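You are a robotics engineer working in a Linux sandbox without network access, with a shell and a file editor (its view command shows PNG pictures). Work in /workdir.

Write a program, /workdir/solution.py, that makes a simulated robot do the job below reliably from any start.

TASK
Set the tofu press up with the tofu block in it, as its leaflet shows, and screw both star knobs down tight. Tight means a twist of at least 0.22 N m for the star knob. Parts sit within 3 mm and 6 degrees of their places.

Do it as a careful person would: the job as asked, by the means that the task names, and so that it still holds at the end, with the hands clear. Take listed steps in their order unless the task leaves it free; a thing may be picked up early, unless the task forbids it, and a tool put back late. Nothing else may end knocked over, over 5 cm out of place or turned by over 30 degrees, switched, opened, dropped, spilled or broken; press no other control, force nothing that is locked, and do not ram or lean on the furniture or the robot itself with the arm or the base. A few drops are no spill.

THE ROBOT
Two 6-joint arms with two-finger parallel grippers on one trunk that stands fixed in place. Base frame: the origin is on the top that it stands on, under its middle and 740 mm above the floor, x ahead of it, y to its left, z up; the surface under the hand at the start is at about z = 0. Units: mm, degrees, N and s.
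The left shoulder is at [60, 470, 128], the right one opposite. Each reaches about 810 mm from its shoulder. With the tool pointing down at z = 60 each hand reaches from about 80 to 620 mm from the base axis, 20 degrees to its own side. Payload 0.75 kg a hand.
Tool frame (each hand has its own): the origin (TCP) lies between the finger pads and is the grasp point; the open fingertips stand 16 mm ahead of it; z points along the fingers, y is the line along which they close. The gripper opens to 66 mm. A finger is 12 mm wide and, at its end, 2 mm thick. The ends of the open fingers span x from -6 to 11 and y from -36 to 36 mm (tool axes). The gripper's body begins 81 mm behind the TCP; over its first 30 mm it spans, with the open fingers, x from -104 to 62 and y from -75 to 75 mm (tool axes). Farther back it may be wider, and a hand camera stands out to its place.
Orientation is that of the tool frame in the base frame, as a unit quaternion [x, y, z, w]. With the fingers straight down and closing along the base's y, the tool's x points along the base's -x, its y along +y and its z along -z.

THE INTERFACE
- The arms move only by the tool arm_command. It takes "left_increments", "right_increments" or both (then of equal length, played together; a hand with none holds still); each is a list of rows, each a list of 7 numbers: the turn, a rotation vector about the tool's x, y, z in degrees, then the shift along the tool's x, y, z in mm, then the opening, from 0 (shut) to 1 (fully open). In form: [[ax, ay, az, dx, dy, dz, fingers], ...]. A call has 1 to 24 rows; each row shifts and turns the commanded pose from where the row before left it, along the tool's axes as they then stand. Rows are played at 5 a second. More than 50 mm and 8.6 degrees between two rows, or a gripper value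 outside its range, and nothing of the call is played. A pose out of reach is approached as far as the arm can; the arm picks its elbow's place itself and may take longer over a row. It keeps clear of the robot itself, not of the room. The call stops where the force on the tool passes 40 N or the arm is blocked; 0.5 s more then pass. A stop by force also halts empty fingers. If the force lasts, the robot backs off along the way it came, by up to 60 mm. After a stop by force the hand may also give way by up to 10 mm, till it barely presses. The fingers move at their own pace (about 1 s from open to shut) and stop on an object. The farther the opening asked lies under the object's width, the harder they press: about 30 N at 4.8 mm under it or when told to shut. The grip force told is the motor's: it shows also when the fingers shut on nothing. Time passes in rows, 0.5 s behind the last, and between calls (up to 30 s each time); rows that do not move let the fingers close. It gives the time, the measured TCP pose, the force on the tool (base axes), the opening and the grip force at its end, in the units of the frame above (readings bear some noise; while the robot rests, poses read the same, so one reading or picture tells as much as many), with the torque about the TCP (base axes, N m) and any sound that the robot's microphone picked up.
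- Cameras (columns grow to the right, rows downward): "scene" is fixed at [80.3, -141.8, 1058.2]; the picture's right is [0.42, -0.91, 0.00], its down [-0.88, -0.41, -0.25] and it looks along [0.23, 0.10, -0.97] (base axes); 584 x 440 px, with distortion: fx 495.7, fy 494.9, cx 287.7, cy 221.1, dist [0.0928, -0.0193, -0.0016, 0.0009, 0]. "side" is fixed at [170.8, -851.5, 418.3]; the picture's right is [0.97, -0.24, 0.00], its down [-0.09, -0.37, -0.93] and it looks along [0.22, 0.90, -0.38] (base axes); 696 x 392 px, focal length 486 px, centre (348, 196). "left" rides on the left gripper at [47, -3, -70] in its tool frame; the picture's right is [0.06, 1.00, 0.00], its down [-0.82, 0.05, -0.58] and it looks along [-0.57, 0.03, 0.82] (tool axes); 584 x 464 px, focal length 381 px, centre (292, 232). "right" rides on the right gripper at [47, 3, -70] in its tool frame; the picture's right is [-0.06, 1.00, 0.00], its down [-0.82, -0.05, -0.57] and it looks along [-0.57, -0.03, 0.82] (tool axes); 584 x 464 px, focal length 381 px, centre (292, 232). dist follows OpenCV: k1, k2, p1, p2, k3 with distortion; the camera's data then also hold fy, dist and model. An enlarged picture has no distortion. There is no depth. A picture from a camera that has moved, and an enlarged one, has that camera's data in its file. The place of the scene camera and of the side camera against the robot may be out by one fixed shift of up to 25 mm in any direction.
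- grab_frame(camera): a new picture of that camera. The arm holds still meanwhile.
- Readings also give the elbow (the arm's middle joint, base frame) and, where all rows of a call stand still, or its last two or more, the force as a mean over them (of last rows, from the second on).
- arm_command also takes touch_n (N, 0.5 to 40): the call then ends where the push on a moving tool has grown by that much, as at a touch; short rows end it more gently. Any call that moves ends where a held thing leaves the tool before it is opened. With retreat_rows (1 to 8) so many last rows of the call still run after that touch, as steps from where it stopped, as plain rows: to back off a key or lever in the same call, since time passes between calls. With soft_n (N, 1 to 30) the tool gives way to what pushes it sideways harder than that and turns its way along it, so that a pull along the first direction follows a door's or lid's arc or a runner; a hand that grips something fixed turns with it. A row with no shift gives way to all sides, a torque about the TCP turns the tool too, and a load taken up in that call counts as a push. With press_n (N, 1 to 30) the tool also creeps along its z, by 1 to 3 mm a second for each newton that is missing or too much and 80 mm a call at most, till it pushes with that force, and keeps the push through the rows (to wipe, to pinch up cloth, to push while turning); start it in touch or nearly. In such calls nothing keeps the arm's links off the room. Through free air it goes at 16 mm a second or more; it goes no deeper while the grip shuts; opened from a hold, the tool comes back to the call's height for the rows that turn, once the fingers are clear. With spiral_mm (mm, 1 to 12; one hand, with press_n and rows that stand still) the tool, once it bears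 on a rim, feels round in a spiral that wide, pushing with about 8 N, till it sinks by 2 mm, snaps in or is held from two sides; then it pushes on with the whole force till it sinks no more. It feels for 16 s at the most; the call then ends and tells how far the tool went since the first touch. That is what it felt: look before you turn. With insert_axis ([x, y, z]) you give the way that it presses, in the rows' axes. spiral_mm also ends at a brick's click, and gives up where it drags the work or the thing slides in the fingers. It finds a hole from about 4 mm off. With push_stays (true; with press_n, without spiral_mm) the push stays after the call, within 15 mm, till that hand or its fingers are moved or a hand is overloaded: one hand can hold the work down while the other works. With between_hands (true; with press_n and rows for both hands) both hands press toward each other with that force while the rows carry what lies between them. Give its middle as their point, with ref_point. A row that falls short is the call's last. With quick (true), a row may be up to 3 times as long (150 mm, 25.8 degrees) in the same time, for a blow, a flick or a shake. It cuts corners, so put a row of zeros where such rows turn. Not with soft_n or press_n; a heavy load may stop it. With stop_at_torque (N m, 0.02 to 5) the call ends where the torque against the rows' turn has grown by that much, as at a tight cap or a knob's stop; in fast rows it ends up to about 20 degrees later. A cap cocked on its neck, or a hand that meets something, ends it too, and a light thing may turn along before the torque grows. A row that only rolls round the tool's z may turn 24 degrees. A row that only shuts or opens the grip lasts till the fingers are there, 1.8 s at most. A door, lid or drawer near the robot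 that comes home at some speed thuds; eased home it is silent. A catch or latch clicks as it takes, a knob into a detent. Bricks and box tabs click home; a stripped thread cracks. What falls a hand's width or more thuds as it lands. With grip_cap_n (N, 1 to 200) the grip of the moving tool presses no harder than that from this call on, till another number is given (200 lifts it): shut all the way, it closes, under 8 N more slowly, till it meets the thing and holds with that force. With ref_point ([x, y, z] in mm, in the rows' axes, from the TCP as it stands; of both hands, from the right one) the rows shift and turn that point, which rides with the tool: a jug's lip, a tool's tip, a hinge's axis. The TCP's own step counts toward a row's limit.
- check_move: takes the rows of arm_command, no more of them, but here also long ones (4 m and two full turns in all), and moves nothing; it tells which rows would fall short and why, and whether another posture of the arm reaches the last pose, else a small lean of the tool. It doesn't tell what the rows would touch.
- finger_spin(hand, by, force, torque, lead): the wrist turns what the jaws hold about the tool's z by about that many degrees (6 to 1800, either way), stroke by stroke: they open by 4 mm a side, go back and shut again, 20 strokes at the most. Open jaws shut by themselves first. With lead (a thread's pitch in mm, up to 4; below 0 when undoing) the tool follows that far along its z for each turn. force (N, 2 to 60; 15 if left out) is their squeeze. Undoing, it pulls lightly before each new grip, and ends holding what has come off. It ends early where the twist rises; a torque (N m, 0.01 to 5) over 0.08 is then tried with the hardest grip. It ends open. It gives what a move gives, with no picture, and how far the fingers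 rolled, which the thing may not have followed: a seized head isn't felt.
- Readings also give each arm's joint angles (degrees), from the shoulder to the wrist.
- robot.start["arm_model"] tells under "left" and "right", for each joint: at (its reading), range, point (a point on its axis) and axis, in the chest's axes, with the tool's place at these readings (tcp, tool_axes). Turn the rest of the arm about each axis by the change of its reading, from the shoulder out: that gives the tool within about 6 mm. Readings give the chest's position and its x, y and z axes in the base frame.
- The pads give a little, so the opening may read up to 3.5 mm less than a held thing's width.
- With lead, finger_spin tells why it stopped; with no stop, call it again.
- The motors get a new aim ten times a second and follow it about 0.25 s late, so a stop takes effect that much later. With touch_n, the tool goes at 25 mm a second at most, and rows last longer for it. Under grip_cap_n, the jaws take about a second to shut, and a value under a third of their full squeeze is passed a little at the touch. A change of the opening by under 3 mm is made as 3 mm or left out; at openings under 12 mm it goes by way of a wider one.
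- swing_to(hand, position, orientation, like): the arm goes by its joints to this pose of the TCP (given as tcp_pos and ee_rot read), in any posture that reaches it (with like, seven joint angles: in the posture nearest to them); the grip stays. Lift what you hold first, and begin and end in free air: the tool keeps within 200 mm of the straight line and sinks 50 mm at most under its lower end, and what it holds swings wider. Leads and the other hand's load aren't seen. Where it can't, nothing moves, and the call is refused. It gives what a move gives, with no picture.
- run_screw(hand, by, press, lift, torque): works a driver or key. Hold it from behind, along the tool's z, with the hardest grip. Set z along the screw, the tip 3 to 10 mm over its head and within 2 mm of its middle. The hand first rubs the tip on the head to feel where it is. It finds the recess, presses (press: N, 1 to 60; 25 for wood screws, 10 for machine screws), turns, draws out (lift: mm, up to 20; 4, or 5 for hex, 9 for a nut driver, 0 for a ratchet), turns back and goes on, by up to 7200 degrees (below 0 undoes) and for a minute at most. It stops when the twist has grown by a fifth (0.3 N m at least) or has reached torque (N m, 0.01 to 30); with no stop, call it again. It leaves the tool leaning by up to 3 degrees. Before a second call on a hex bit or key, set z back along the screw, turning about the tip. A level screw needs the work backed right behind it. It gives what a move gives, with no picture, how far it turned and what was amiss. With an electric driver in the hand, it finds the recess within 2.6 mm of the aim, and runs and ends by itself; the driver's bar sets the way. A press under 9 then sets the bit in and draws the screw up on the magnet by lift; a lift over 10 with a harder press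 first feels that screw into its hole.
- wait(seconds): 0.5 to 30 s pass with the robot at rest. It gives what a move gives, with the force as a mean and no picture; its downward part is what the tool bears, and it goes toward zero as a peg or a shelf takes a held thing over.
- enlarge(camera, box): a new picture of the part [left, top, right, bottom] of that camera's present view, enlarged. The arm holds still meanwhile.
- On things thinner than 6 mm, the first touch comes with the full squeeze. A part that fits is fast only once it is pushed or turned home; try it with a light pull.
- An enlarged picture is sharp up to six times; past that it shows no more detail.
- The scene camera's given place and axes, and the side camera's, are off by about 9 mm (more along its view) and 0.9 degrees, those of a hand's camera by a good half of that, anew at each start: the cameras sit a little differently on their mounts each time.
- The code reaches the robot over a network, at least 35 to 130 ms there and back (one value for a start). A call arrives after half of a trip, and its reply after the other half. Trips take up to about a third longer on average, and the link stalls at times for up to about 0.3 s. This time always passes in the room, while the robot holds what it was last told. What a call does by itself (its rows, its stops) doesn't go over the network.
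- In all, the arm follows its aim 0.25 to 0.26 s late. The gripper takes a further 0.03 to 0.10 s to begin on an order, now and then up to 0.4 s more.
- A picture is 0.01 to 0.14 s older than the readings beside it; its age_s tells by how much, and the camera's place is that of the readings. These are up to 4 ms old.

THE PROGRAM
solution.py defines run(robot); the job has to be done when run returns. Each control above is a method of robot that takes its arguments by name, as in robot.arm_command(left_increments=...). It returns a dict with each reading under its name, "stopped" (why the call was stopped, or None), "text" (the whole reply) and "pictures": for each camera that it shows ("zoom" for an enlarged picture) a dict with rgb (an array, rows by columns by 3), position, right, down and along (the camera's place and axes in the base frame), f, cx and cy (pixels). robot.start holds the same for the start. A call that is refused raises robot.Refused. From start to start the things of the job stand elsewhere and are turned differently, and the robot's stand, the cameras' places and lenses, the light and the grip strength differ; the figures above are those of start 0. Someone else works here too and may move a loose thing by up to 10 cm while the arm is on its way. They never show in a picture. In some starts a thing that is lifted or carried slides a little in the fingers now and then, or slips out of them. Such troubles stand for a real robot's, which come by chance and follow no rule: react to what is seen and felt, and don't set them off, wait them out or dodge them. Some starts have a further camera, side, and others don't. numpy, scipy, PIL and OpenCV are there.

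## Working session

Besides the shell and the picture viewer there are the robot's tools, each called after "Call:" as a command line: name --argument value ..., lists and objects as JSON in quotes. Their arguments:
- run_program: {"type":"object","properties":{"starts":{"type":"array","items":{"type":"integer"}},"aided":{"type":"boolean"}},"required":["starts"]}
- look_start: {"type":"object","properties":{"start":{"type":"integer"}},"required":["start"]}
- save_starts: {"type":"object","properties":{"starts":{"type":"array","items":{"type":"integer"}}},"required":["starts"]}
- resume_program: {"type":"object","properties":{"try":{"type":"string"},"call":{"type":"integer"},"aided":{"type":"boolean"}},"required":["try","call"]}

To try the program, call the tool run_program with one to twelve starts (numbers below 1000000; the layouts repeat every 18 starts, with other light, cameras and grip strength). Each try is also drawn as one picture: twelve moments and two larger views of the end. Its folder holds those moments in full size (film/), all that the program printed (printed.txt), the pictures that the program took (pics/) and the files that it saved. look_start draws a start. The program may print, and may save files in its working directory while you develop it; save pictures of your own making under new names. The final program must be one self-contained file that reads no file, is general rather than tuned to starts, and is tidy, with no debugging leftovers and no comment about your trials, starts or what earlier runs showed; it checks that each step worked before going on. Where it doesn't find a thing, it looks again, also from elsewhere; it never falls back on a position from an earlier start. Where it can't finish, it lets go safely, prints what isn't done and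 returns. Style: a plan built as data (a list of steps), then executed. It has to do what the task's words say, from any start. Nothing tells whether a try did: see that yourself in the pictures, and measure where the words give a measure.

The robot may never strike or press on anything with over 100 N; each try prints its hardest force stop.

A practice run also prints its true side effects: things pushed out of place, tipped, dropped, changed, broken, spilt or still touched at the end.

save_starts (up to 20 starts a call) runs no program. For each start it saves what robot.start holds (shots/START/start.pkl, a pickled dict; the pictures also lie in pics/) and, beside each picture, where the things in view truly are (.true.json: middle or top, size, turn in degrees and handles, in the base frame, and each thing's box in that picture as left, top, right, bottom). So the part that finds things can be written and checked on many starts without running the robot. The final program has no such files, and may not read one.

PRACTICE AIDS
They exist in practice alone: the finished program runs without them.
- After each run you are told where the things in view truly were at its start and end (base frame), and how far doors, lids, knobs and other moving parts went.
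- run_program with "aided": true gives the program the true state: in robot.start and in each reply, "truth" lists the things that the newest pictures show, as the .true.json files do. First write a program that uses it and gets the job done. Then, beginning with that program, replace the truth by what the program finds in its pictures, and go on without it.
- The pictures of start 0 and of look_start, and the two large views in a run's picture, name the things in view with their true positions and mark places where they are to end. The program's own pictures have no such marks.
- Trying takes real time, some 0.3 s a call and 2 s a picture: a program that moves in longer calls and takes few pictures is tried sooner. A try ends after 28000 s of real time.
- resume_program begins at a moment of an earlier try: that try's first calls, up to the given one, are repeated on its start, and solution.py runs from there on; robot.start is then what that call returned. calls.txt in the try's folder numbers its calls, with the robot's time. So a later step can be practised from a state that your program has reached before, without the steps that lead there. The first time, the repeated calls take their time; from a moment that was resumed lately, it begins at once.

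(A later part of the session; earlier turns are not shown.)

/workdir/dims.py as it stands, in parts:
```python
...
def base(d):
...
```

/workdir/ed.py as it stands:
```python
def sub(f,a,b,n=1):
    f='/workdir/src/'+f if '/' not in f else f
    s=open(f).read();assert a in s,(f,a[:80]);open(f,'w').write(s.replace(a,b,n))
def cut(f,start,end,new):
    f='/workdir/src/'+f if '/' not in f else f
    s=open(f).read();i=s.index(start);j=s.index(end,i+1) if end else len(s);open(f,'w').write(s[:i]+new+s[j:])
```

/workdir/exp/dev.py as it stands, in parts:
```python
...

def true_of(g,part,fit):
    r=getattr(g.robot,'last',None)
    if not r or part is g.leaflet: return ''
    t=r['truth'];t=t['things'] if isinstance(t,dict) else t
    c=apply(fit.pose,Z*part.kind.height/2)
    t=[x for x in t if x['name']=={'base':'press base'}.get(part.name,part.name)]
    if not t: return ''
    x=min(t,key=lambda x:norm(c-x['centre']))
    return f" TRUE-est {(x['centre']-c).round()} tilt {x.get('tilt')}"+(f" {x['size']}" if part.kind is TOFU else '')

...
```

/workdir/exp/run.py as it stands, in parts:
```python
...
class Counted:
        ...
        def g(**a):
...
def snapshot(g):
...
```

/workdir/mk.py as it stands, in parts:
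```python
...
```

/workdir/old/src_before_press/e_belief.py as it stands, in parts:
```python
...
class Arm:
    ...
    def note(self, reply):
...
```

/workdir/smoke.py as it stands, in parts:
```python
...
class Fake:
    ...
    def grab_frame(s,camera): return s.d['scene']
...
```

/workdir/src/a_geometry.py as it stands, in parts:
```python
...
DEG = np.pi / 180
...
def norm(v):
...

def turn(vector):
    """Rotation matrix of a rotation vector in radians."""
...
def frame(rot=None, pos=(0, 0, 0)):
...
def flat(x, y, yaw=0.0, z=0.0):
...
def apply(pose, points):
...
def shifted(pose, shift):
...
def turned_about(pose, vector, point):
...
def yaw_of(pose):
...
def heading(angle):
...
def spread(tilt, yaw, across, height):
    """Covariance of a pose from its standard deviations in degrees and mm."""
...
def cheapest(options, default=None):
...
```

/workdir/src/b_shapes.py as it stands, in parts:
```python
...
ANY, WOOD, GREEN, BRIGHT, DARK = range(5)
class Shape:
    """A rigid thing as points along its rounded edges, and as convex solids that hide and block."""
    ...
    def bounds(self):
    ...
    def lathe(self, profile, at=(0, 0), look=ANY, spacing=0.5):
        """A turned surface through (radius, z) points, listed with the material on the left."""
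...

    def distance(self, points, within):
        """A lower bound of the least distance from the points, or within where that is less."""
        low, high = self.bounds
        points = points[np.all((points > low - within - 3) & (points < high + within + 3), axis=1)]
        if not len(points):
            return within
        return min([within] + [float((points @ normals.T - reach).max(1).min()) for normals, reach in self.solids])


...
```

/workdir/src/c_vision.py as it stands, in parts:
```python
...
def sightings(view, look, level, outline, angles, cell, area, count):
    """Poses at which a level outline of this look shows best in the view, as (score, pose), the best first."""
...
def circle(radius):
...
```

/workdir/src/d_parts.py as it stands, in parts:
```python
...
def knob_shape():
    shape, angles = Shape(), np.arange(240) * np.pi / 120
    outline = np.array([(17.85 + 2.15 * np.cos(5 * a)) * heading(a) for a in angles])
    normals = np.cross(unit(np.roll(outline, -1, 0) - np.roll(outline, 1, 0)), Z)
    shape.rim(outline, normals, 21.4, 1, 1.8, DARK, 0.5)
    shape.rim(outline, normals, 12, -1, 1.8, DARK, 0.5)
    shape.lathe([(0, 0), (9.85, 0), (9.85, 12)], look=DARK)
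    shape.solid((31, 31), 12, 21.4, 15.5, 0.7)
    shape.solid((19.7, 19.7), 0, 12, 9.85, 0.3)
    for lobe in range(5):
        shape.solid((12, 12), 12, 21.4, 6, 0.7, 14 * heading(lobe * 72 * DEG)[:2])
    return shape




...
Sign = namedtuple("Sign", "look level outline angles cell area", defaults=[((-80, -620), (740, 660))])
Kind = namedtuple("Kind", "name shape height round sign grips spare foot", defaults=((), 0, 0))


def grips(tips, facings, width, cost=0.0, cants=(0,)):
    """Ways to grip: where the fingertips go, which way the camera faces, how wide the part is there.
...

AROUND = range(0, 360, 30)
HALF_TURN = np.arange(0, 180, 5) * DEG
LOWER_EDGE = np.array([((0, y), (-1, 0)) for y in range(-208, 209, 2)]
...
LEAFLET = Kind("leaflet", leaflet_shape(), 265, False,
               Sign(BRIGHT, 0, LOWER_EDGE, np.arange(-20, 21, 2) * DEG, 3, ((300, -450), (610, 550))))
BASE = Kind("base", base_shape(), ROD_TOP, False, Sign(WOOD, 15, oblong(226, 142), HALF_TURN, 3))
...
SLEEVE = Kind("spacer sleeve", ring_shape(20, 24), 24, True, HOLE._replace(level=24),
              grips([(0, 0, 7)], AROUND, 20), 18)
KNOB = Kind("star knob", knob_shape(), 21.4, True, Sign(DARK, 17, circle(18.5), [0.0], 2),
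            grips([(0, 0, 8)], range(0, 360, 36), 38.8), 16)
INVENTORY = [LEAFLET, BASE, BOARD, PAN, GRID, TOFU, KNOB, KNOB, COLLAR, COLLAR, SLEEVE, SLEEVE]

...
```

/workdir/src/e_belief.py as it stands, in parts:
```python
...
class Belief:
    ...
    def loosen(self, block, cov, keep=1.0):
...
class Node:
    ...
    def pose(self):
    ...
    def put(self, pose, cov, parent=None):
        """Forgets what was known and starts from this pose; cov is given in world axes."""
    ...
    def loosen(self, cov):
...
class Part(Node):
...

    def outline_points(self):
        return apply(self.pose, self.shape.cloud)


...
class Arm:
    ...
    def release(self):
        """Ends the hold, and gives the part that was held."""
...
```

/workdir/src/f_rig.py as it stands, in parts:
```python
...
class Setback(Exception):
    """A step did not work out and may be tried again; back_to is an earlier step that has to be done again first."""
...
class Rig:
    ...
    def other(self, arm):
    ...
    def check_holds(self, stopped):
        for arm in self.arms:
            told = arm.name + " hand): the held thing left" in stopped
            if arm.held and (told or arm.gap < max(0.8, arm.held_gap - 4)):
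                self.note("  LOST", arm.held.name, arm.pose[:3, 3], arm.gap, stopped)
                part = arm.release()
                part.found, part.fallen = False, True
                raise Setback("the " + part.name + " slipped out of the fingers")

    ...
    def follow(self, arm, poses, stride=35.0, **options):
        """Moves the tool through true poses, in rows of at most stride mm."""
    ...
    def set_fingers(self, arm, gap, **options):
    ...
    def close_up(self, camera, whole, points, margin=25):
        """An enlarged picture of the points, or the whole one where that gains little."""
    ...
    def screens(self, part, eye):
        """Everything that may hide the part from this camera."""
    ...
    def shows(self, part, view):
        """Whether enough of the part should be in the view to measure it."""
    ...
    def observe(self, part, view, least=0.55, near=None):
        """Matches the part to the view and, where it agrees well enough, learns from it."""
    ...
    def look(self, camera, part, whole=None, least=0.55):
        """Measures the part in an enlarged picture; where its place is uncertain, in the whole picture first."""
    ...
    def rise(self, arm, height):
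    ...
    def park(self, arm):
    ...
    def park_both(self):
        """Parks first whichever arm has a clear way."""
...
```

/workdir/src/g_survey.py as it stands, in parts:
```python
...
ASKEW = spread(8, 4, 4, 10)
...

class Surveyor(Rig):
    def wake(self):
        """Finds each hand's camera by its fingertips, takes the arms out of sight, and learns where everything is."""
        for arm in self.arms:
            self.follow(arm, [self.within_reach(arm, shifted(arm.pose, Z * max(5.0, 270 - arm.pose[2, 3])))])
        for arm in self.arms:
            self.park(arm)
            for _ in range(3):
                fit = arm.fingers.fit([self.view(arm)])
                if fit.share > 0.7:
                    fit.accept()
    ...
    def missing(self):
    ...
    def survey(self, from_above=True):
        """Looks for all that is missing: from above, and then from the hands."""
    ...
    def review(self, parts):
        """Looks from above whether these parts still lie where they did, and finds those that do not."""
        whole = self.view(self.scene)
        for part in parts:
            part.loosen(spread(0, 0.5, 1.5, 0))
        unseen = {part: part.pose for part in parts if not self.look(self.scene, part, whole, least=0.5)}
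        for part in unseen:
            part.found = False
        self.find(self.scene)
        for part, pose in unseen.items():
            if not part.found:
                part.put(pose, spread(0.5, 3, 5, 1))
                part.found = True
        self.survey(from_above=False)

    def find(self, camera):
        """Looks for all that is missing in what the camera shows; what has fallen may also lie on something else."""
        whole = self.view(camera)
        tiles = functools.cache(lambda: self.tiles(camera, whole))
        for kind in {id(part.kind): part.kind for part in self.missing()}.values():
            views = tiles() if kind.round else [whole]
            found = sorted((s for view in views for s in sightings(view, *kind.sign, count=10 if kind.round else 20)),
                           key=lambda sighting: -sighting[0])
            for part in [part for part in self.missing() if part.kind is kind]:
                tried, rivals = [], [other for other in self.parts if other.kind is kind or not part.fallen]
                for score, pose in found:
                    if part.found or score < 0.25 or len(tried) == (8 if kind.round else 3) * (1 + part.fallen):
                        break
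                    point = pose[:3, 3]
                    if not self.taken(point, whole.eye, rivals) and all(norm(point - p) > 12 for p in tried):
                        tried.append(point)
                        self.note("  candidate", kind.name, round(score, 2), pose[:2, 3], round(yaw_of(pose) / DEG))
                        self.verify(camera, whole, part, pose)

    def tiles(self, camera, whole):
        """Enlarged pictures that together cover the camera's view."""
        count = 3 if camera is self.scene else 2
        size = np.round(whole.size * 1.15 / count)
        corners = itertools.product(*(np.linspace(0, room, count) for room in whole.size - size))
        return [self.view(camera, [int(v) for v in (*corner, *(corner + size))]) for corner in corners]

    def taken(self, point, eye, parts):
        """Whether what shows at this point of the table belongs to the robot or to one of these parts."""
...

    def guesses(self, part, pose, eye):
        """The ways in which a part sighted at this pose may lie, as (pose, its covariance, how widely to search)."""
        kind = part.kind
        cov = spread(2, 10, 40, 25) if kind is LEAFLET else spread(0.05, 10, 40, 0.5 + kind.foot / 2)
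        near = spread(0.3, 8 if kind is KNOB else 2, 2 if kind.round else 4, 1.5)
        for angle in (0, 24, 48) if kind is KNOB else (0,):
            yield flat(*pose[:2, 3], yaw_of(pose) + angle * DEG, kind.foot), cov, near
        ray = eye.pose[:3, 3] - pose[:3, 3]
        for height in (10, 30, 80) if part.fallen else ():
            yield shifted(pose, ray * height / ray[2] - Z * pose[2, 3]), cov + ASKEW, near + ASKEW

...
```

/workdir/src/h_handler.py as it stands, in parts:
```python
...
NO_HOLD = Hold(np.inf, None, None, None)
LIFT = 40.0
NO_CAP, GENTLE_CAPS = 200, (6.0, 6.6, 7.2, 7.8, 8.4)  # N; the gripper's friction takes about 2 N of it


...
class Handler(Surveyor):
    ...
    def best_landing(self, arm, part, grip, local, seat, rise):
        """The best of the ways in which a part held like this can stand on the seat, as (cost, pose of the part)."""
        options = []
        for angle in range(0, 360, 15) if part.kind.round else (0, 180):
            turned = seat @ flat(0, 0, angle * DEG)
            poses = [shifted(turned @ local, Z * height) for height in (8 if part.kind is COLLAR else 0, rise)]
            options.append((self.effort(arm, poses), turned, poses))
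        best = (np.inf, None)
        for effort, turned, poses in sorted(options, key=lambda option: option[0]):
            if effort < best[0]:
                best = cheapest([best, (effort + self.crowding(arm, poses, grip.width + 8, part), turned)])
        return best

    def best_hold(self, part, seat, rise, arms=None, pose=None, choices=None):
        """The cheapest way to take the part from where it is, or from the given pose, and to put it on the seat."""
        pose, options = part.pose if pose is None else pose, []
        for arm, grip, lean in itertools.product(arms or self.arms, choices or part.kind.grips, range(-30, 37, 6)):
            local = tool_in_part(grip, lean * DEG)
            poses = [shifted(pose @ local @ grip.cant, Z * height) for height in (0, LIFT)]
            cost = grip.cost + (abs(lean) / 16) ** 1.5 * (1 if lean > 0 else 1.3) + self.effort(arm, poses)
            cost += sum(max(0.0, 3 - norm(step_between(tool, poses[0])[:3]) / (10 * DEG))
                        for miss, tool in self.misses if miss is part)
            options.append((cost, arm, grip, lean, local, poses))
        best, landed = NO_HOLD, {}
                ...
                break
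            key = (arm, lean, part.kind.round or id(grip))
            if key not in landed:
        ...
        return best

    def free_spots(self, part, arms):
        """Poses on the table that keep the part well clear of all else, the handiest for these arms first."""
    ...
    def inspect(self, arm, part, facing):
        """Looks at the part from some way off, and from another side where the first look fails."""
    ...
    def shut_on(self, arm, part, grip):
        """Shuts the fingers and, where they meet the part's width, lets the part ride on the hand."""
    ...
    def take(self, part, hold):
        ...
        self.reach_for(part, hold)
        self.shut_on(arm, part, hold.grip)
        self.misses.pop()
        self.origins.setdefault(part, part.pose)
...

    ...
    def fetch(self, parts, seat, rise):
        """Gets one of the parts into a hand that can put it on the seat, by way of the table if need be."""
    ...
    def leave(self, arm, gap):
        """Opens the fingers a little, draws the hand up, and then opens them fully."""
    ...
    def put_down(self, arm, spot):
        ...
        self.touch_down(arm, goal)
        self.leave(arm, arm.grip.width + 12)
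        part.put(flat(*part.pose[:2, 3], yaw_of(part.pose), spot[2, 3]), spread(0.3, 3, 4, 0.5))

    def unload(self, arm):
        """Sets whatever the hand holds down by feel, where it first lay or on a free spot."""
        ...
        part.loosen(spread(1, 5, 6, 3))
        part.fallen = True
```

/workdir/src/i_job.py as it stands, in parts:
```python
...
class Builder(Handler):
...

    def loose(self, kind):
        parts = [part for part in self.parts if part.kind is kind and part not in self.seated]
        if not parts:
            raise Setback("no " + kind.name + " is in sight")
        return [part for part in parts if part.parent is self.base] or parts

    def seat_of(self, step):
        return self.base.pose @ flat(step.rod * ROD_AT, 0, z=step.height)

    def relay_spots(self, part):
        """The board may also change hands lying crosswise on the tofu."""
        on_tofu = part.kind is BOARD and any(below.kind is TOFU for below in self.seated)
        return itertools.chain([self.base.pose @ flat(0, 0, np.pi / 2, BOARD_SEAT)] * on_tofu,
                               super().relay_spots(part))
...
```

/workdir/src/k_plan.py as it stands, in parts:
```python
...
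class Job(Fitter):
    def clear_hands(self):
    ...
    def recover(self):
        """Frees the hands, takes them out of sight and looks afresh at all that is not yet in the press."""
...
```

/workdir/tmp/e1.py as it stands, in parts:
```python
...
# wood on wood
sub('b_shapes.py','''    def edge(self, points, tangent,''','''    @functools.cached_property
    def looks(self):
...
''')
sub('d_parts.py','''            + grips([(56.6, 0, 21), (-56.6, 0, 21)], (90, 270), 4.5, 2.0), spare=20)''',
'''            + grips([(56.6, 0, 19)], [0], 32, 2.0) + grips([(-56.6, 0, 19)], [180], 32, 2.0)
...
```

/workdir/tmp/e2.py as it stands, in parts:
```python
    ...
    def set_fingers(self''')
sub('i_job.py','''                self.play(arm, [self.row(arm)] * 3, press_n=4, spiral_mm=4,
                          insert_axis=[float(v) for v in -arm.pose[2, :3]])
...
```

View /workdir/tmp/c.png

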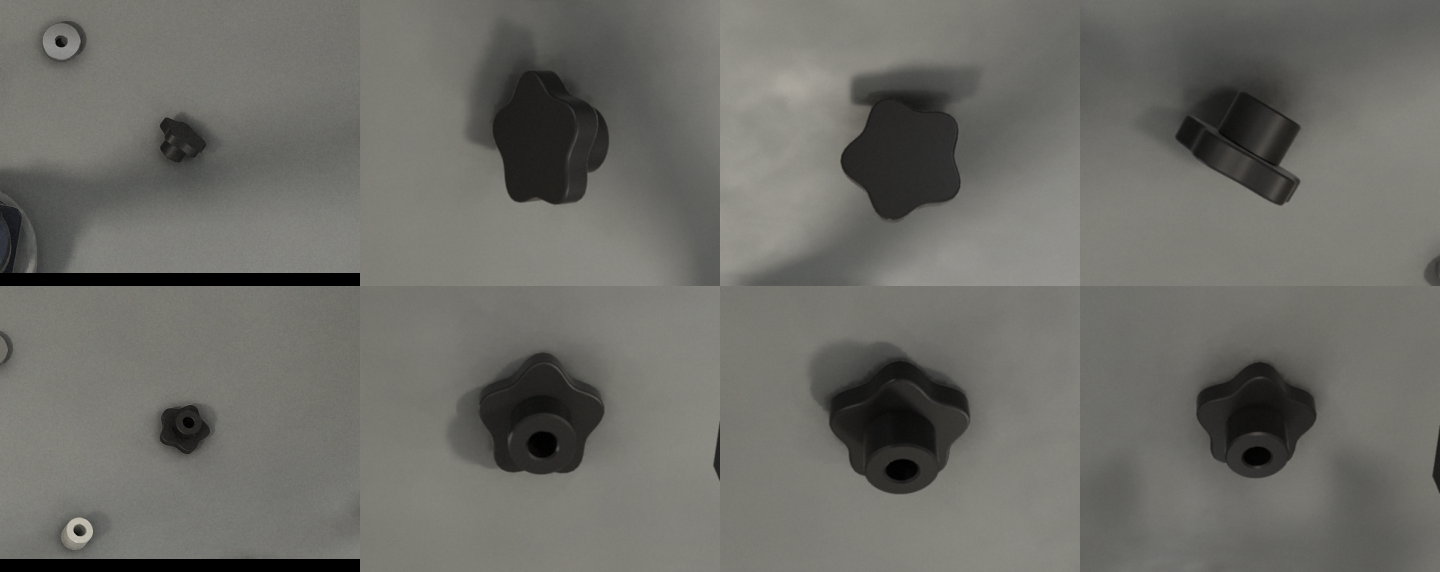

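```bash
cd /workdir; grep -n "note\|trace" src/g_survey.py src/h_handler.py src/f_rig.py | cut -c1-170; cat > tmp/e.py <<'E'
import sys;sys.path.insert(0,'/workdir')
from ed import *
sub('b_shapes.py','''    def distance(self, points, within):''','''    def placed(self, pose):
        """The same thing, described in a frame in which it has this pose."""
        out, back = Shape(), pose[:3, :3].T
        out.rows = np.hstack([apply(pose, self.rows[:, :3]), self.rows[:, 3:12] @ np.kron(np.eye(3), back),
                              self.rows[:, 12:]])
        out.solids = [(normals @ back, reach + normals @ back @ pose[:3, 3]) for normals, reach in self.solids]
        return out

    def distance(self, points, within):''')
sub('d_parts.py','''    shape.lathe([(0, 0), (9.85, 0), (9.85, 12)], look=DARK)
''','''    shape.lathe([(0, 0), (9.85, 0), (9.85, 12)], look=DARK)
    shape.lathe([(4.2, 8), (4.2, 0), (9.85, 0)])
''')
sub('d_parts.py','''Kind = namedtuple("Kind", "name shape height round sign grips spare foot", defaults=((), 0, 0))
''','''Kind = namedtuple("Kind", "name shape height round sign grips spare foot spins tilt symmetry",
                  defaults=((), 0, 0, (0,), 0, 1))
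''')
sub('d_parts.py','''AROUND = range(0, 360, 30)
''','''def resting(kind, rot):
    """The pose in which a part that is turned like this touches the table, with its middle over the origin."""
    middle = rot @ Z * kind.height / 2
    return frame(rot, (-middle[0], -middle[1], -(kind.shape.cloud @ rot[2]).min()))


def overturned(kind, tilt, tip, width, **changes):
    """The same part as it may lie after a fall: its axis leans toward x, and a knob has two lobes below."""
    shape = kind.shape.placed(resting(kind, turn(Y * tilt * DEG) @ turn(Z * 36 * DEG)))
    return kind._replace(shape=shape, height=shape.bounds[1][2], grips=grips([tip], (0, 180), width), tilt=tilt,
                         **changes)


AROUND = range(0, 360, 30)
''')
sub('d_parts.py','''grips([(0, 0, 8)], range(0, 360, 36), 38.8), 16)
''','''grips([(0, 0, 8)], range(0, 360, 36), 38.8), 16, spins=(0, 24, 48))
OVERTURNED = [
    overturned(SLEEVE, 90, (0, 0, 3), 20, sign=Sign(BRIGHT, 12, circle(11.5), [0.0], 1.5), spins=range(0, 180, 30),
               symmetry=2),
    overturned(KNOB, 57, (1.5, 0, 13), 38.8, sign=Sign(DARK, 17, circle(16), [0.0], 2), spins=AROUND),
    overturned(KNOB, 180, (0, 0, 11), 19.7, sign=KNOB.sign._replace(level=6), spare=32, symmetry=5),
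]
''')
E
python3 tmp/e.py; python3 -c "
from devlib import *
for k in OVERTURNED:
    print(k.name,k.tilt,k.shape.bounds,k.height)
    c=k.shape.cloud;print(' low',c[np.argsort(c[:,2])[:4]].round(1).tolist(),' side',c[np.argsort(-c[:,1])[:3]].round(1).tolist())
"; sed -n '/def find(self/,$p' src/g_survey.py | grep -n "note" ; ls runs/080_start2/pics | tail -4
```

```text
src/g_survey.py:92:                        self.note("  candidate", kind.name, round(score, 2), pose[:2, 3], round(yaw_of(pose) / DEG))
src/h_handler.py:137:        self.note("  grip", part.name, arm.gap, cap, (inverse(arm.pose) @ part.pose)[:3, 3], arm.force)
src/h_handler.py:163:            self.note("  NOTE short", arm.pose[:3, 3] - goal()[:3, 3], arm.force, goal()[:3, 3], arm.shoulder)
src/h_handler.py:200:                self.note("  load", (inverse(arm.pose) @ part.pose)[:3, 3], round(tilt_of(part.pose) / DEG, 1), arm.gap)
src/h_handler.py:224:                self.note("hold", part.name, hold.arm.name, round(hold.cost, 2), hold.grip.tip, hold.grip.facing / DEG, "lean", round(-np.arcsin(hold
src/h_handler.py:261:            self.note("  down", arm.pose[:3, 3] - goal()[:3, 3], arm.force, round(lag, 1))
src/h_handler.py:276:        self.note("  NOTE hover", count, step / [DEG, DEG, DEG, 1, 1, 1], arm.force)
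src/f_rig.py:53:                self.note("  LOST", arm.held.name, arm.pose[:3, 3], arm.gap, stopped)
src/f_rig.py:136:        self.trace(part, view, fit, good)
src/f_rig.py:145:        return float(np.sqrt(np.trace(jacobian @ self.belief.cov @ jacobian.T)))
src/f_rig.py:238:            self.note("NOWAY", best[0], start[:3, 3], goal[:3, 3], [(round(self.room(arm, p, load=load)), round(Posture(arm.shoulder, p).strain(), 2)) fo
spacer sleeve 90 (array([-12.  ,  -9.88,   0.09]), array([12.  ,  9.88, 19.85])) 19.848472408557512
 low [[-2.3, -1.6, 0.1], [-7.3, -1.6, 0.1], [2.8, -1.6, 0.1], [11.4, -2.2, 0.2]]  side [[-2.3, 9.9, 8.4], [2.8, 9.9, 8.4], [-7.3, 9.9, 8.4]]
star knob 57 (array([-14.22, -18.62,   0.23]), array([17.66, 18.71, 35.49])) 35.48671579938097
 low [[-3.8, -2.3, 0.2], [-2.3, -1.5, 1.0], [10.6, -7.2, 1.1], [-4.6, 5.8, 1.6]]  side [[6.6, 18.7, 22.7], [-0.2, 18.6, 17.7], [7.4, 18.3, 21.4]]
star knob 180 (array([-16.73, -18.33,   0.  ]), array([18.91, 18.49, 20.87])) 20.872792206135784
 low [[-15.5, -2.2, 0.0], [-14.8, -12.5, 0.0], [-16.7, -7.2, 0.0], [-15.6, 2.7, 0.0]]  side [[2.6, 18.5, 0.0], [2.6, 18.5, 8.3], [0.7, 17.7, 0.0]]
17:                        self.note("  candidate", kind.name, round(score, 2), pose[:2, 3], round(yaw_of(pose) / DEG))
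156_scene.json
156_scene.png
157_scene.json
157_scene.png
```

```bash
cd /workdir; cat > tmp/e.py <<'E'
import sys;sys.path.insert(0,'/workdir')
from ed import *
sub('d_parts.py','(0, 0, 11), 19.7','(0, 0, 12.5), 19.7')
sub('e_belief.py','''    def outline_points(self):''','''    def lies(self):
        """The ways up in which the part may be."""
        return [kind for kind in (INVENTORY + OVERTURNED if self.fallen else [self.kind]) if kind.name == self.name]

    def outline_points(self):''')
sub('e_belief.py','''        return [kind for kind in (INVENTORY + OVERTURNED if self.fallen else [self.kind]) if kind.name == self.name]
''','''        upright = next(kind for kind in INVENTORY if kind.name == self.name)
        return [upright] + [kind for kind in OVERTURNED if kind.name == self.name and self.fallen]

    def suppose(self, guess):
        self.kind, self.shape = guess.kind, guess.kind.shape
        self.put(guess.pose, guess.cov)
''')
sub('g_survey.py','''

class Surveyor(Rig):''','''
Guess = namedtuple("Guess", "kind pose cov near view askew")  # near says how widely to search the view


class Surveyor(Rig):''')
sub('g_survey.py','''        unseen = {part: part.pose for part in parts if not self.look(self.scene, part, whole, least=0.5)}
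''','''        unseen = {part: Guess(part.kind, part.pose, spread(0.5, 3, 5, 1), None, whole, False)
                  for part in parts if not self.look(self.scene, part, whole, least=0.5)}
''')
sub('g_survey.py','''        for part, pose in unseen.items():
            if not part.found:
                part.put(pose, spread(0.5, 3, 5, 1))
''','''        for part, guess in unseen.items():
            if not part.found:
                part.suppose(guess)
''')
cut('g_survey.py','    def find(self, camera):','    def tiles(','''    def find(self, camera):
        """Looks for all that is missing in what the camera shows."""
        whole = self.view(camera)
        tiles = functools.cache(lambda: self.tiles(camera, whole))
        for part in self.missing():
            self.choose(part, (guess for kind in part.lies()
                               for pose in self.candidates(part, kind, tiles() if kind.round else [whole])
                               for guess in self.guesses(camera, whole, part, kind, pose)))

    def candidates(self, part, kind, views):
        """The likeliest places of the part in the views; what has fallen may also lie on something else."""
        found = [s for view in views for s in sightings(view, *kind.sign, count=10 if kind.round else 20)]
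        rivals = [other for other in self.parts if other.name == part.name or not part.fallen]
        poses = []
        for score, pose in sorted(found, key=lambda sighting: -sighting[0]):
            if score < 0.25 or len(poses) == (8 if kind.round else 3) * (1 + part.fallen):
                break
            point = pose[:3, 3]
            if not self.taken(point, views[0].eye, rivals) and all(norm(point - p[:3, 3]) > 12 for p in poses):
                poses.append(pose)
                self.note("  candidate", kind.name, kind.tilt, round(score, 2), pose[:2, 3], round(yaw_of(pose) / DEG))
        return poses

''')
cut('g_survey.py','    def guesses(self',None,'''    def guesses(self, camera, whole, part, kind, pose):
        """The ways in which a part sighted at this pose may lie, each with an enlarged picture to try it on."""
        if kind is BASE and self.base.pose[:3, 0] @ pose[:3, 0] < 0:
            pose = pose @ flat(0, 0, np.pi)
        point, ray = pose[:3, 3], whole.eye.pose[:3, 3] - pose[:3, 3]
        lying = flat(*point[:2], yaw_of(pose), kind.foot)
        view = self.close_up(camera, whole, apply(lying, kind.shape.cloud), 14)
        cov = spread(2, 10, 40, 25) if kind is LEAFLET else spread(0.05, 10, 40, 0.5 + kind.foot / 2)
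        near = spread(0.3, 8 if len(kind.spins) > 1 else 2, 2 if kind.round and not kind.tilt else 4, 1.5)
        spins = [flat(0, 0, angle * DEG) for angle in kind.spins]
        for spin in spins:
            yield Guess(kind, lying @ spin, cov, near, view, False)
        others = [other for other in self.parts if other is not part]
        if part.fallen and (not kind.round or self.taken(point, whole.eye, others)):
            for height, spin in itertools.product((10, 30, 80), spins):
                raised = shifted(pose, ray * height / ray[2] - Z * point[2]) @ spin
                yield Guess(kind, raised, cov + ASKEW, near + ASKEW, view, True)

    def merit(self, part, guess):
        part.suppose(guess)
        fit = part.fit([guess.view], self.screens(part, guess.view.eye), guess.near)
        self.note("   merit", guess.kind.tilt, guess.askew, fit.pose[:3, 3], round(fit.share, 2), fit.count, round(fit.surprise))
        return fit.share * fit.count / (fit.count + 15) - 0.003 * fit.surprise - 0.1 * guess.askew

    def choose(self, part, guesses):
        """Takes the first guess that the part's whole shape bears out; of a small fallen part, only the best one."""
        if part.fallen and part.kind.round:
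            guesses = sorted(guesses, key=lambda guess: -self.merit(part, guess))[:1]
        for guess in guesses:
            part.suppose(guess)
            if self.observe(part, guess.view, 0.4 if guess.kind is LEAFLET else 0.6, guess.near):
                part.loosen(spread(0, 0.5, 2, 0))
                part.found = True
                return
''')
sub('h_handler.py','''            turned = seat @ flat(0, 0, angle * DEG)
''','''            turned = turned_about(seat, Z * angle * DEG, seat[:3, 3])
''')
sub('h_handler.py','''        for arm, grip, lean in itertools.product(arms or self.arms, choices or part.kind.grips, range(-30, 37, 6)):
''','''        leans = range(-36, 49, 6) if part.kind.tilt else range(-30, 37, 6)
        for arm, grip, lean in itertools.product(arms or self.arms, choices or part.kind.grips, leans):
''')
sub('h_handler.py','key = (arm, lean, part.kind.round or id(grip))','key = (arm, lean, (part.kind.round and not part.kind.tilt) or id(grip))')
sub('h_handler.py','        part.fallen = False\n','        part.fallen = part.kind.tilt > 0\n')
sub('h_handler.py','''        self.leave(arm, arm.grip.width + 12)
        part.put(flat(''','''        self.leave(arm, arm.grip.width + part.kind.spare)
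        part.put(flat(''')
sub('h_handler.py','''    def unload(self, arm):''','''    def stand_up(self, part):
        """Turns a part that lies on its side or its head toward upright, as far as a hand can, and finds it again."""
        kind = part.kind
        righted = resting(kind, turn(-Y * min(kind.tilt, SWING) * DEG))
        spots = [spot @ righted for arm in self.arms for spot in itertools.islice(self.free_spots(part, [arm]), 3)]
        poses = [part.pose @ flat(0, 0, 2 * np.pi * k / kind.symmetry) for k in range(kind.symmetry)]
        _, spot, part.local = cheapest((self.best_hold(part, spot, LIFT, pose=pose).cost, spot, pose)
                                       for spot, pose in itertools.product(spots, poses))
        self.put_down(self.fetch([part], spot, LIFT), spot)
        part.found = False
        self.park_both()
        self.survey()

    def unload(self, arm):''')
sub('h_handler.py','''LIFT = 40.0
''','''LIFT = 40.0
SWING = 84  # degrees; the hand can lean this far from one side to the other without touching the table
''')
cut('i_job.py','    def loose(self, kind):','    def seat_of(','''    def loose(self, kind):
        """The parts of this kind that wait for their place; where none of them is upright, one is stood up first."""
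        for _ in range(4):
            parts = [part for part in self.parts if part.name == kind.name and part not in self.seated]
            upright = [part for part in parts if part.kind is kind]
            if upright:
                return [part for part in upright if part.parent is self.base] or upright
            if not parts:
                raise Setback("no " + kind.name + " is in sight")
            self.stand_up(parts[0])
        raise Setback("the " + kind.name + " does not stay upright")

''')
E
python3 tmp/e.py; grep -n "def parts" -A3 src/f_rig.py; sed -n '/def inspect/,/def steer/p' src/h_handler.py
```

```text
34:    def parts(self):
35-        return [part for part in self.inventory if part.found and (self.base.found or part.parent is not self.base)]
36-
37-    def other(self, arm):
    def inspect(self, arm, part, facing):
        """Looks at the part from some way off, and from another side where the first look fails."""
        target, size = apply(part.pose, Z * part.kind.height / 2), norm(np.subtract(*part.shape.bounds))
        for swings in ((0, 40, -40), (90, -90, 135, -135, 180)):
            poses = self.viewpoints(arm, target, facing, swings, (62, 48, 78, 36), (200 + 0.6 * size, 280 + 0.6 * size))
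            for pose in itertools.islice(poses, 1):
                self.travel(arm, pose, within=12)
                if self.look(arm, part):
                    return True
                if part.fallen:
                    part.loosen(ASKEW)
                    if self.look(arm, part, least=0.65):
                        return True
        return False

    def steer(self, arm, goal, heights):
```

```bash
cd /workdir; cat > tmp/e.py <<'E'
import sys;sys.path.insert(0,'/workdir')
from ed import *
sub('e_belief.py','''        self.kind, self.shape = guess.kind, guess.kind.shape
''','''        self.kind, self.shape, self.found = guess.kind, guess.kind.shape, True
''')
sub('g_survey.py','''                part.suppose(guess)
                part.found = True
''','''                part.suppose(guess)
''')
sub('g_survey.py','''            if self.observe(part, guess.view, 0.4 if guess.kind is LEAFLET else 0.6, guess.near):
                part.loosen(spread(0, 0.5, 2, 0))
                part.found = True
''','''            part.found = self.observe(part, guess.view, 0.4 if guess.kind is LEAFLET else 0.6, guess.near)
            if part.found:
                part.loosen(spread(0, 0.5, 2, 0))
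''')
sub('h_handler.py','''        self.shut_on(arm, part, hold.grip)
''','''        part.fallen = True
        self.shut_on(arm, part, hold.grip)
''')
sub('h_handler.py','''                part.found = False
                raise Setback("the " + part.name + " is not where it was")
            hold =''','''                part.found, part.fallen = False, part.fallen or part in self.origins
                raise Setback("the " + part.name + " is not where it was")
            hold =''')
E
python3 tmp/e.py; cat > exp/t_drop.py <<'E'
def things(g):
    r=g.robot.grab_frame(camera='scene');t=r['truth'];return t['things'] if isinstance(t,dict) else t
def report(g,part,tag):
    c=apply(part.pose,Z*part.kind.height/2)
    x=min([x for x in things(g) if x['name']==part.name],key=lambda x:norm(c-x['centre']))
    g.note('@',tag,part.name,'found',part.found,'tilt',part.kind.tilt,'true',x['tilt'],'off',(x['centre']-c).round(),'at',c.round(),'call',g.robot.n,'cpu',round(time.process_time()))
def drop(g,part,rnd):
    hold=g.best_hold(part,part.pose,LIFT);arm=hold.arm
    g.park(g.other(arm))
    if not g.inspect(arm,part,yaw_of(part.pose)+hold.grip.facing): part.found=False;raise Setback('moved')
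    hold=g.best_hold(part,part.pose,LIFT,arms=[arm]);g.take(part,hold)
    g.rise(arm,rnd.uniform(0,50))
    way=heading(rnd.uniform(0,7))
    g.follow(arm,[turned_about(arm.pose,np.cross(Z,way)*rnd.uniform(15,35)*DEG,arm.pose[:3,3])])
    arm.release();part.found=False;part.fallen=True
    g.set_fingers(arm,66)
def carry_from(g,first):
    if not first: g.wake()
    rnd=np.random.default_rng(int(abs(g.base.pose[0,3])*10))
    for i,part in enumerate([p for p in g.inventory if p.kind in (KNOB,SLEEVE)]):
        if first:
            if part.found: continue
            part.fallen=True
        else:
            for k in range(3):
                try: drop(g,part,rnd);break
                except Setback as e: g.note('drop setback',e);g.recover()
            g.clear_hands()
            pickle.dump((1,dict(snapshot(g),v2=1)),open(f'state{i}.pkl','wb'))
        g.recover();report(g,part,'after drop')
        for k in range(5):
            if not part.kind.tilt or not part.found: break
            try: g.stand_up(part)
            except Setback as e: g.note('@ Setback',e);g.recover()
            report(g,part,' after turn')
    return [],None
E
sed -i 's/^def true_of(g,part,fit):/def true_of(g,part,fit):/' exp/dev.py; python3 mk.py exp/t_drop.py
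```

```text
(no output)
```

Call:
run_program --starts '[7,8,9,10]' --aided true

```text
start 7: the program did not end by itself; ended at 93 s after 150 calls; force stops 0; side effects: none; picture: runs/082_start7/film.png
truly, at the start (base frame, mm): press base middle [174.0, 41.0, 66.0], turned -94.0 degrees; drip pan middle [273.0, 316.0, 11.0], turned -89.0 degrees; draining grid middle [39.0, 274.0, 19.0], turned -88.0 degrees; tofu block middle [296.0, 503.0, 25.0], turned -100.0 degrees; pressing board middle [321.0, -139.0, 17.0], turned -91.0 degrees; steel collar middle [196.0, -221.0, 4.0], turned -57.0 degrees; spacer sleeve middle [301.0, -321.0, 12.0], turned 109.0 degrees; steel collar middle [61.0, -90.0, 4.0], turned 163.0 degrees; spacer sleeve middle [291.0, 143.0, 12.0], turned 121.0 degrees; star knob middle [202.0, -405.0, 11.0], turned -18.0 degrees; star knob middle [421.0, -249.0, 11.0], turned -74.0 degrees; tofu press leaflet middle [527.0, 63.0, 133.0], turned -91.0 degrees; tofu dish middle [296.0, 503.0, 5.0], turned -100.0 degrees
truly, at the end (base frame, mm): press base middle [174.0, 41.0, 66.0], turned -94.0 degrees; drip pan middle [273.0, 316.0, 11.0], turned -89.0 degrees; draining grid middle [39.0, 274.0, 19.0], turned -88.0 degrees; tofu block middle [296.0, 503.0, 25.0], turned -100.0 degrees; pressing board middle [321.0, -139.0, 17.0], turned -91.0 degrees; steel collar middle [196.0, -221.0, 4.0], turned -57.0 degrees; spacer sleeve middle [301.0, -321.0, 12.0], turned 109.0 degrees; steel collar middle [61.0, -90.0, 4.0], turned 163.0 degrees; spacer sleeve middle [291.0, 143.0, 12.0], turned 121.0 degrees; star knob middle [280.0, -366.0, 11.0], turned -158.0 degrees; star knob middle [421.0, -249.0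, 11.0], turned -74.0 degrees; tofu dish middle [296.0, 503.0, 5.0], turned -100.0 degrees; juice glass middle [297.0, -740.0, 43.0], turned -90.0 degrees; salt pot middle [207.0, -740.0, 21.0], turned -90.0 degrees; oil cruet middle [317.0, -840.0, 46.0], turned -90.0 degrees
 30.61 296.25  80.65] 0.57 49 1
   merit 57 True [ 28.51 296.14  80.5 ] 0.62 63 6
   merit 57 True [ 24.43 290.08  82.18] 0.38 73 6
   merit 57 True [ 24.08 278.86  77.58] 0.28 71 1
   merit 57 True [ 25.12 286.49  75.76] 0.37 68 2
   merit 57 True [ 35.03 292.12  79.04] 0.33 69 2
   merit 57 True [ 32.45 294.76  76.49] 0.3 69 3
   merit 57 True [ 35.28 292.29  79.7 ] 0.33 69 15
   merit 57 True [ 35.19 286.49  82.6 ] 0.31 70 11
   merit 57 False [275.39 447.8    0.01] 0.2 44 0
   merit 57 False [275.1  452.56   0.09] 0.23 30 0
   merit 57 False [276.71 445.65  -0.01] 0.29 31 0
   merit 57 False [279.09 441.61  -0.06] 0.45 33 1
   merit 57 False [279.11 448.08   0.14] 0.3 44 7
   merit 57 False [278.93 448.71   0.35] 0.33 46 0
   merit 57 False [281.1  450.48  -0.06] 0.23 47 0
   merit 57 False [284.68 456.72   0.04] 0.23 35 0
   merit 57 False [280.11 457.64   0.27] 0.22 36 0
   merit 57 False [280.12 454.98   0.19] 0.26 43 1
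   merit 57 False [277.03 458.05  -0.03] 0.33 40 0
   merit 57 False [275.29 457.77   0.11] 0.2 40 5
   merit 57 False [293.62 135.9   -0.08] 0.31 54 0
   merit 57 False [299.05 132.82  -0.34] 0.32 53 0
   merit 57 False [288.94 130.34  -0.08] 0.26 50 1
   merit 57 False [292.99 129.5   -0.03] 0.29 49 2
   merit 57 False [293.54 140.36  -0.15] 0.23 64 2
   merit 57 False [297.87 135.85  -0.45] 0.23 65 0
   merit 57 False [291.53 142.89  -0.16] 0.18 60 0
   merit 57 False [292.37 141.16  -0.07] 0.25 60 0
   merit 57 False [297.57 134.6    0.52] 0.34 59 0
   merit 57 False [292.24 141.44  -0.17] 0.22 64 0
   merit 57 False [297.34 138.14  -0.03] 0.23 57 0
   merit 57 False [297.33 141.79  -0.02] 0.2 55 0
   merit 57 True [297.65 134.38   9.91] 0.33 58 1
   merit 57 True [288.48 138.15   8.81] 0.38 42 2
   merit 57 True [292.2  127.44  10.62] 0.28 53 1
   merit 57 True [292.77 124.47  10.56] 0.4 52 4
   merit 57 True [300.11 129.56  10.73] 0.27 56 1
   merit 57 True [300.59 132.54   7.08] 0.36 58 3
   merit 57 True [297.26 126.77  10.7 ] 0.28 65 1
   merit 57 True [289.65 138.49  10.84] 0.29 65 0
   merit 57 True [293.39 129.54  10.4 ] 0.3 63 2
   merit 57 True [290.91 136.     8.24] 0.25 63 1
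   merit 57 True [294.89 129.31  11.88] 0.25 64 2
   merit 57 True [285.8  136.64  10.29] 0.34 41 2
   merit 57 True [281.67 132.25  30.33] 0.31 45 1
   merit 57 True [282.1  135.45  29.3 ] 0.4 45 1
   merit 57 True [285.22 124.46  31.36] 0.32 62 3
   merit 57 True [276.47 127.23  30.61] 0.24 62 0
   merit 57 True [293.82 126.32  29.06] 0.27 62 1

start 8: the program ran to its end; ended at 1467 s after 1736 calls; force stops 0; side effects: none; picture: runs/082_start8/film.png
truly, at the start (base frame, mm): press base middle [335.0, 62.0, 66.0], turned -86.0 degrees; drip pan middle [376.0, 301.0, 11.0], turned -54.0 degrees; draining grid middle [154.0, 258.0, 19.0], turned -3.0 degrees; tofu block middle [392.0, 486.0, 25.0], turned -91.0 degrees; pressing board middle [508.0, -257.0, 17.0], turned 179.0 degrees; steel collar middle [205.0, 135.0, 4.0], turned 21.0 degrees; spacer sleeve middle [276.0, -262.0, 12.0], turned -111.0 degrees; steel collar middle [185.0, 67.0, 4.0], turned 135.0 degrees; spacer sleeve middle [301.0, -164.0, 12.0], turned 85.0 degrees; star knob middle [182.0, -150.0, 11.0], turned -116.0 degrees; star knob middle [361.0, -134.0, 11.0], turned 137.0 degrees; tofu press leaflet middle [621.0, 33.0, 133.0], turned -87.0 degrees
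truly, at the end (base frame, mm): press base middle [335.0, 62.0, 66.0], turned -86.0 degrees; drip pan middle [376.0, 301.0, 11.0], turned -54.0 degrees; draining grid middle [154.0, 258.0, 19.0], turned -3.0 degrees; tofu block middle [392.0, 486.0, 25.0], turned -91.0 degrees; pressing board middle [508.0, -257.0, 17.0], turned 179.0 degrees; steel collar middle [205.0, 135.0, 4.0], turned 21.0 degrees; spacer sleeve middle [156.0, 247.0, 20.0], turned -165.0 degrees; steel collar middle [185.0, 67.0, 4.0], turned 135.0 degrees; spacer sleeve middle [126.0, 89.0, 12.0], turned -32.0 degrees; star knob middle [203.0, -201.0, 14.0], turned 116.0 degrees; star knob middle [419.0, -104.0, 11.0], turned 104.0 degrees; tofu dish middle [392.0, 486.0, 5.0], turned -91.0 degrees; salt pot middle [307.0, -740.0, 21.0], turned -90.0 degrees; juice glass middle [397.0, -740.0, 43.0], turned -90.0 degrees; pepper shaker middle [237.0, -840.0, 31.0], turned -90.0 degrees; oil cruet middle [417.0, -840.0, 46.0], turned -90.0 degrees

start 9: the program ran to its end; ended at 929 s after 960 calls; force stops 0; side effects: none; picture: runs/082_start9/film.png
truly, at the start (base frame, mm): press base middle [333.0, 94.0, 66.0], turned 93.0 degrees; drip pan middle [342.0, 300.0, 11.0], turned -90.0 degrees; draining grid middle [116.0, 195.0, 19.0], turned 64.0 degrees; tofu block middle [273.0, 468.0, 25.0], turned -97.0 degrees; pressing board middle [360.0, -215.0, 17.0], turned -97.0 degrees; steel collar middle [14.0, -196.0, 4.0], turned 104.0 degrees; spacer sleeve middle [239.0, -118.0, 12.0], turned 136.0 degrees; steel collar middle [209.0, -62.0, 4.0], turned 87.0 degrees; spacer sleeve middle [127.0, 80.0, 12.0], turned -124.0 degrees; star knob middle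 [264.0, -401.0, 11.0], turned -154.0 degrees; star knob middle [223.0, -285.0, 11.0], turned 42.0 degrees; tofu press leaflet middle [534.0, 48.0, 133.0], turned -90.0 degrees; tofu dish middle [273.0, 468.0, 5.0], turned -97.0 degrees
truly, at the end (base frame, mm): press base middle [333.0, 94.0, 66.0], turned 93.0 degrees; drip pan middle [342.0, 300.0, 11.0], turned -90.0 degrees; draining grid middle [116.0, 195.0, 19.0], turned 64.0 degrees; tofu block middle [273.0, 468.0, 25.0], turned -97.0 degrees; pressing board middle [360.0, -215.0, 17.0], turned -97.0 degrees; steel collar middle [14.0, -196.0, 4.0], turned 104.0 degrees; spacer sleeve middle [188.0, -85.0, 12.0], turned -11.0 degrees; steel collar middle [209.0, -62.0, 4.0], turned 87.0 degrees; spacer sleeve middle [133.0, -89.0, 12.0], turned -160.0 degrees; star knob middle [306.0, -445.0, 11.0], turned -145.0 degrees; star knob middle [86.0, -306.0, 14.0], turned 33.0 degrees; tofu dish middle [273.0, 468.0, 5.0], turned -97.0 degrees; juice glass middle [297.0, -740.0, 43.0], turned -90.0 degrees; salt pot middle [207.0, -740.0, 21.0], turned -90.0 degrees; oil cruet middle [317.0, -840.0, 46.0], turned -90.0 degrees; pepper shaker middle [137.0, -840.0, 31.0], turned -90.0 degrees
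truly, parts that move: light switch rocker turns from -7 (shut) to 7 (open) degrees: 7 at the start, 7 to 7 on the way, 7 at the end

start 10: the program ran to its end; ended at 1086 s after 1401 calls; force stops 0; side effects: none; picture: runs/082_start10/film.png
truly, at the start (base frame, mm): press base middle [223.0, 10.0, 66.0], turned 76.0 degrees; drip pan middle [278.0, 260.0, 11.0], turned 179.0 degrees; draining grid middle [74.0, 250.0, 19.0], turned 145.0 degrees; tofu block middle [269.0, 453.0, 25.0], turned -120.0 degrees; pressing board middle [399.0, -330.0, 17.0], turned -12.0 degrees; steel collar middle [199.0, -269.0, 4.0], turned 71.0 degrees; spacer sleeve middle [168.0, -316.0, 12.0], turned 62.0 degrees; steel collar middle [33.0, -185.0, 4.0], turned -155.0 degrees; spacer sleeve middle [88.0, -115.0, 12.0], turned 42.0 degrees; star knob middle [355.0, -88.0, 11.0], turned 87.0 degrees; star knob middle [206.0, -454.0, 11.0], turned 139.0 degrees; tofu dish middle [269.0, 453.0, 5.0], turned -120.0 degrees; light switch rocker middle [634.0, 450.0, 453.0], turned to 7.0 degrees (shut -7.0, open 7.0)
truly, at the end (base frame, mm): press base middle [223.0, 10.0, 66.0], turned 76.0 degrees; drip pan middle [278.0, 260.0, 11.0], turned 179.0 degrees; draining grid middle [74.0, 250.0, 19.0], turned 145.0 degrees; tofu block middle [269.0, 453.0, 25.0], turned -120.0 degrees; pressing board middle [399.0, -330.0, 17.0], turned -12.0 degrees; steel collar middle [199.0, -269.0, 4.0], turned 71.0 degrees; spacer sleeve middle [198.0, -149.0, 12.0], turned -161.0 degrees; steel collar middle [33.0, -185.0, 4.0], turned -155.0 degrees; spacer sleeve middle [102.0, -32.0, 10.0], turned 17.0 degrees; star knob middle [316.0, -198.0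, 14.0], turned 23.0 degrees; star knob middle [301.0, -485.0, 11.0], turned 11.0 degrees; tofu dish middle [269.0, 453.0, 5.0], turned -120.0 degrees; juice glass middle [297.0, -790.0, 43.0], turned -90.0 degrees; salt pot middle [207.0, -790.0, 21.0], turned -90.0 degrees; light switch rocker middle [634.0, 450.0, 453.0], turned to 7.0 degrees (shut -7.0, open 7.0)
truly, parts that move: light switch rocker turns from -7 (shut) to 7 (open) degrees: 7 at the start, 7 to 7 on the way, 7 at the end
```

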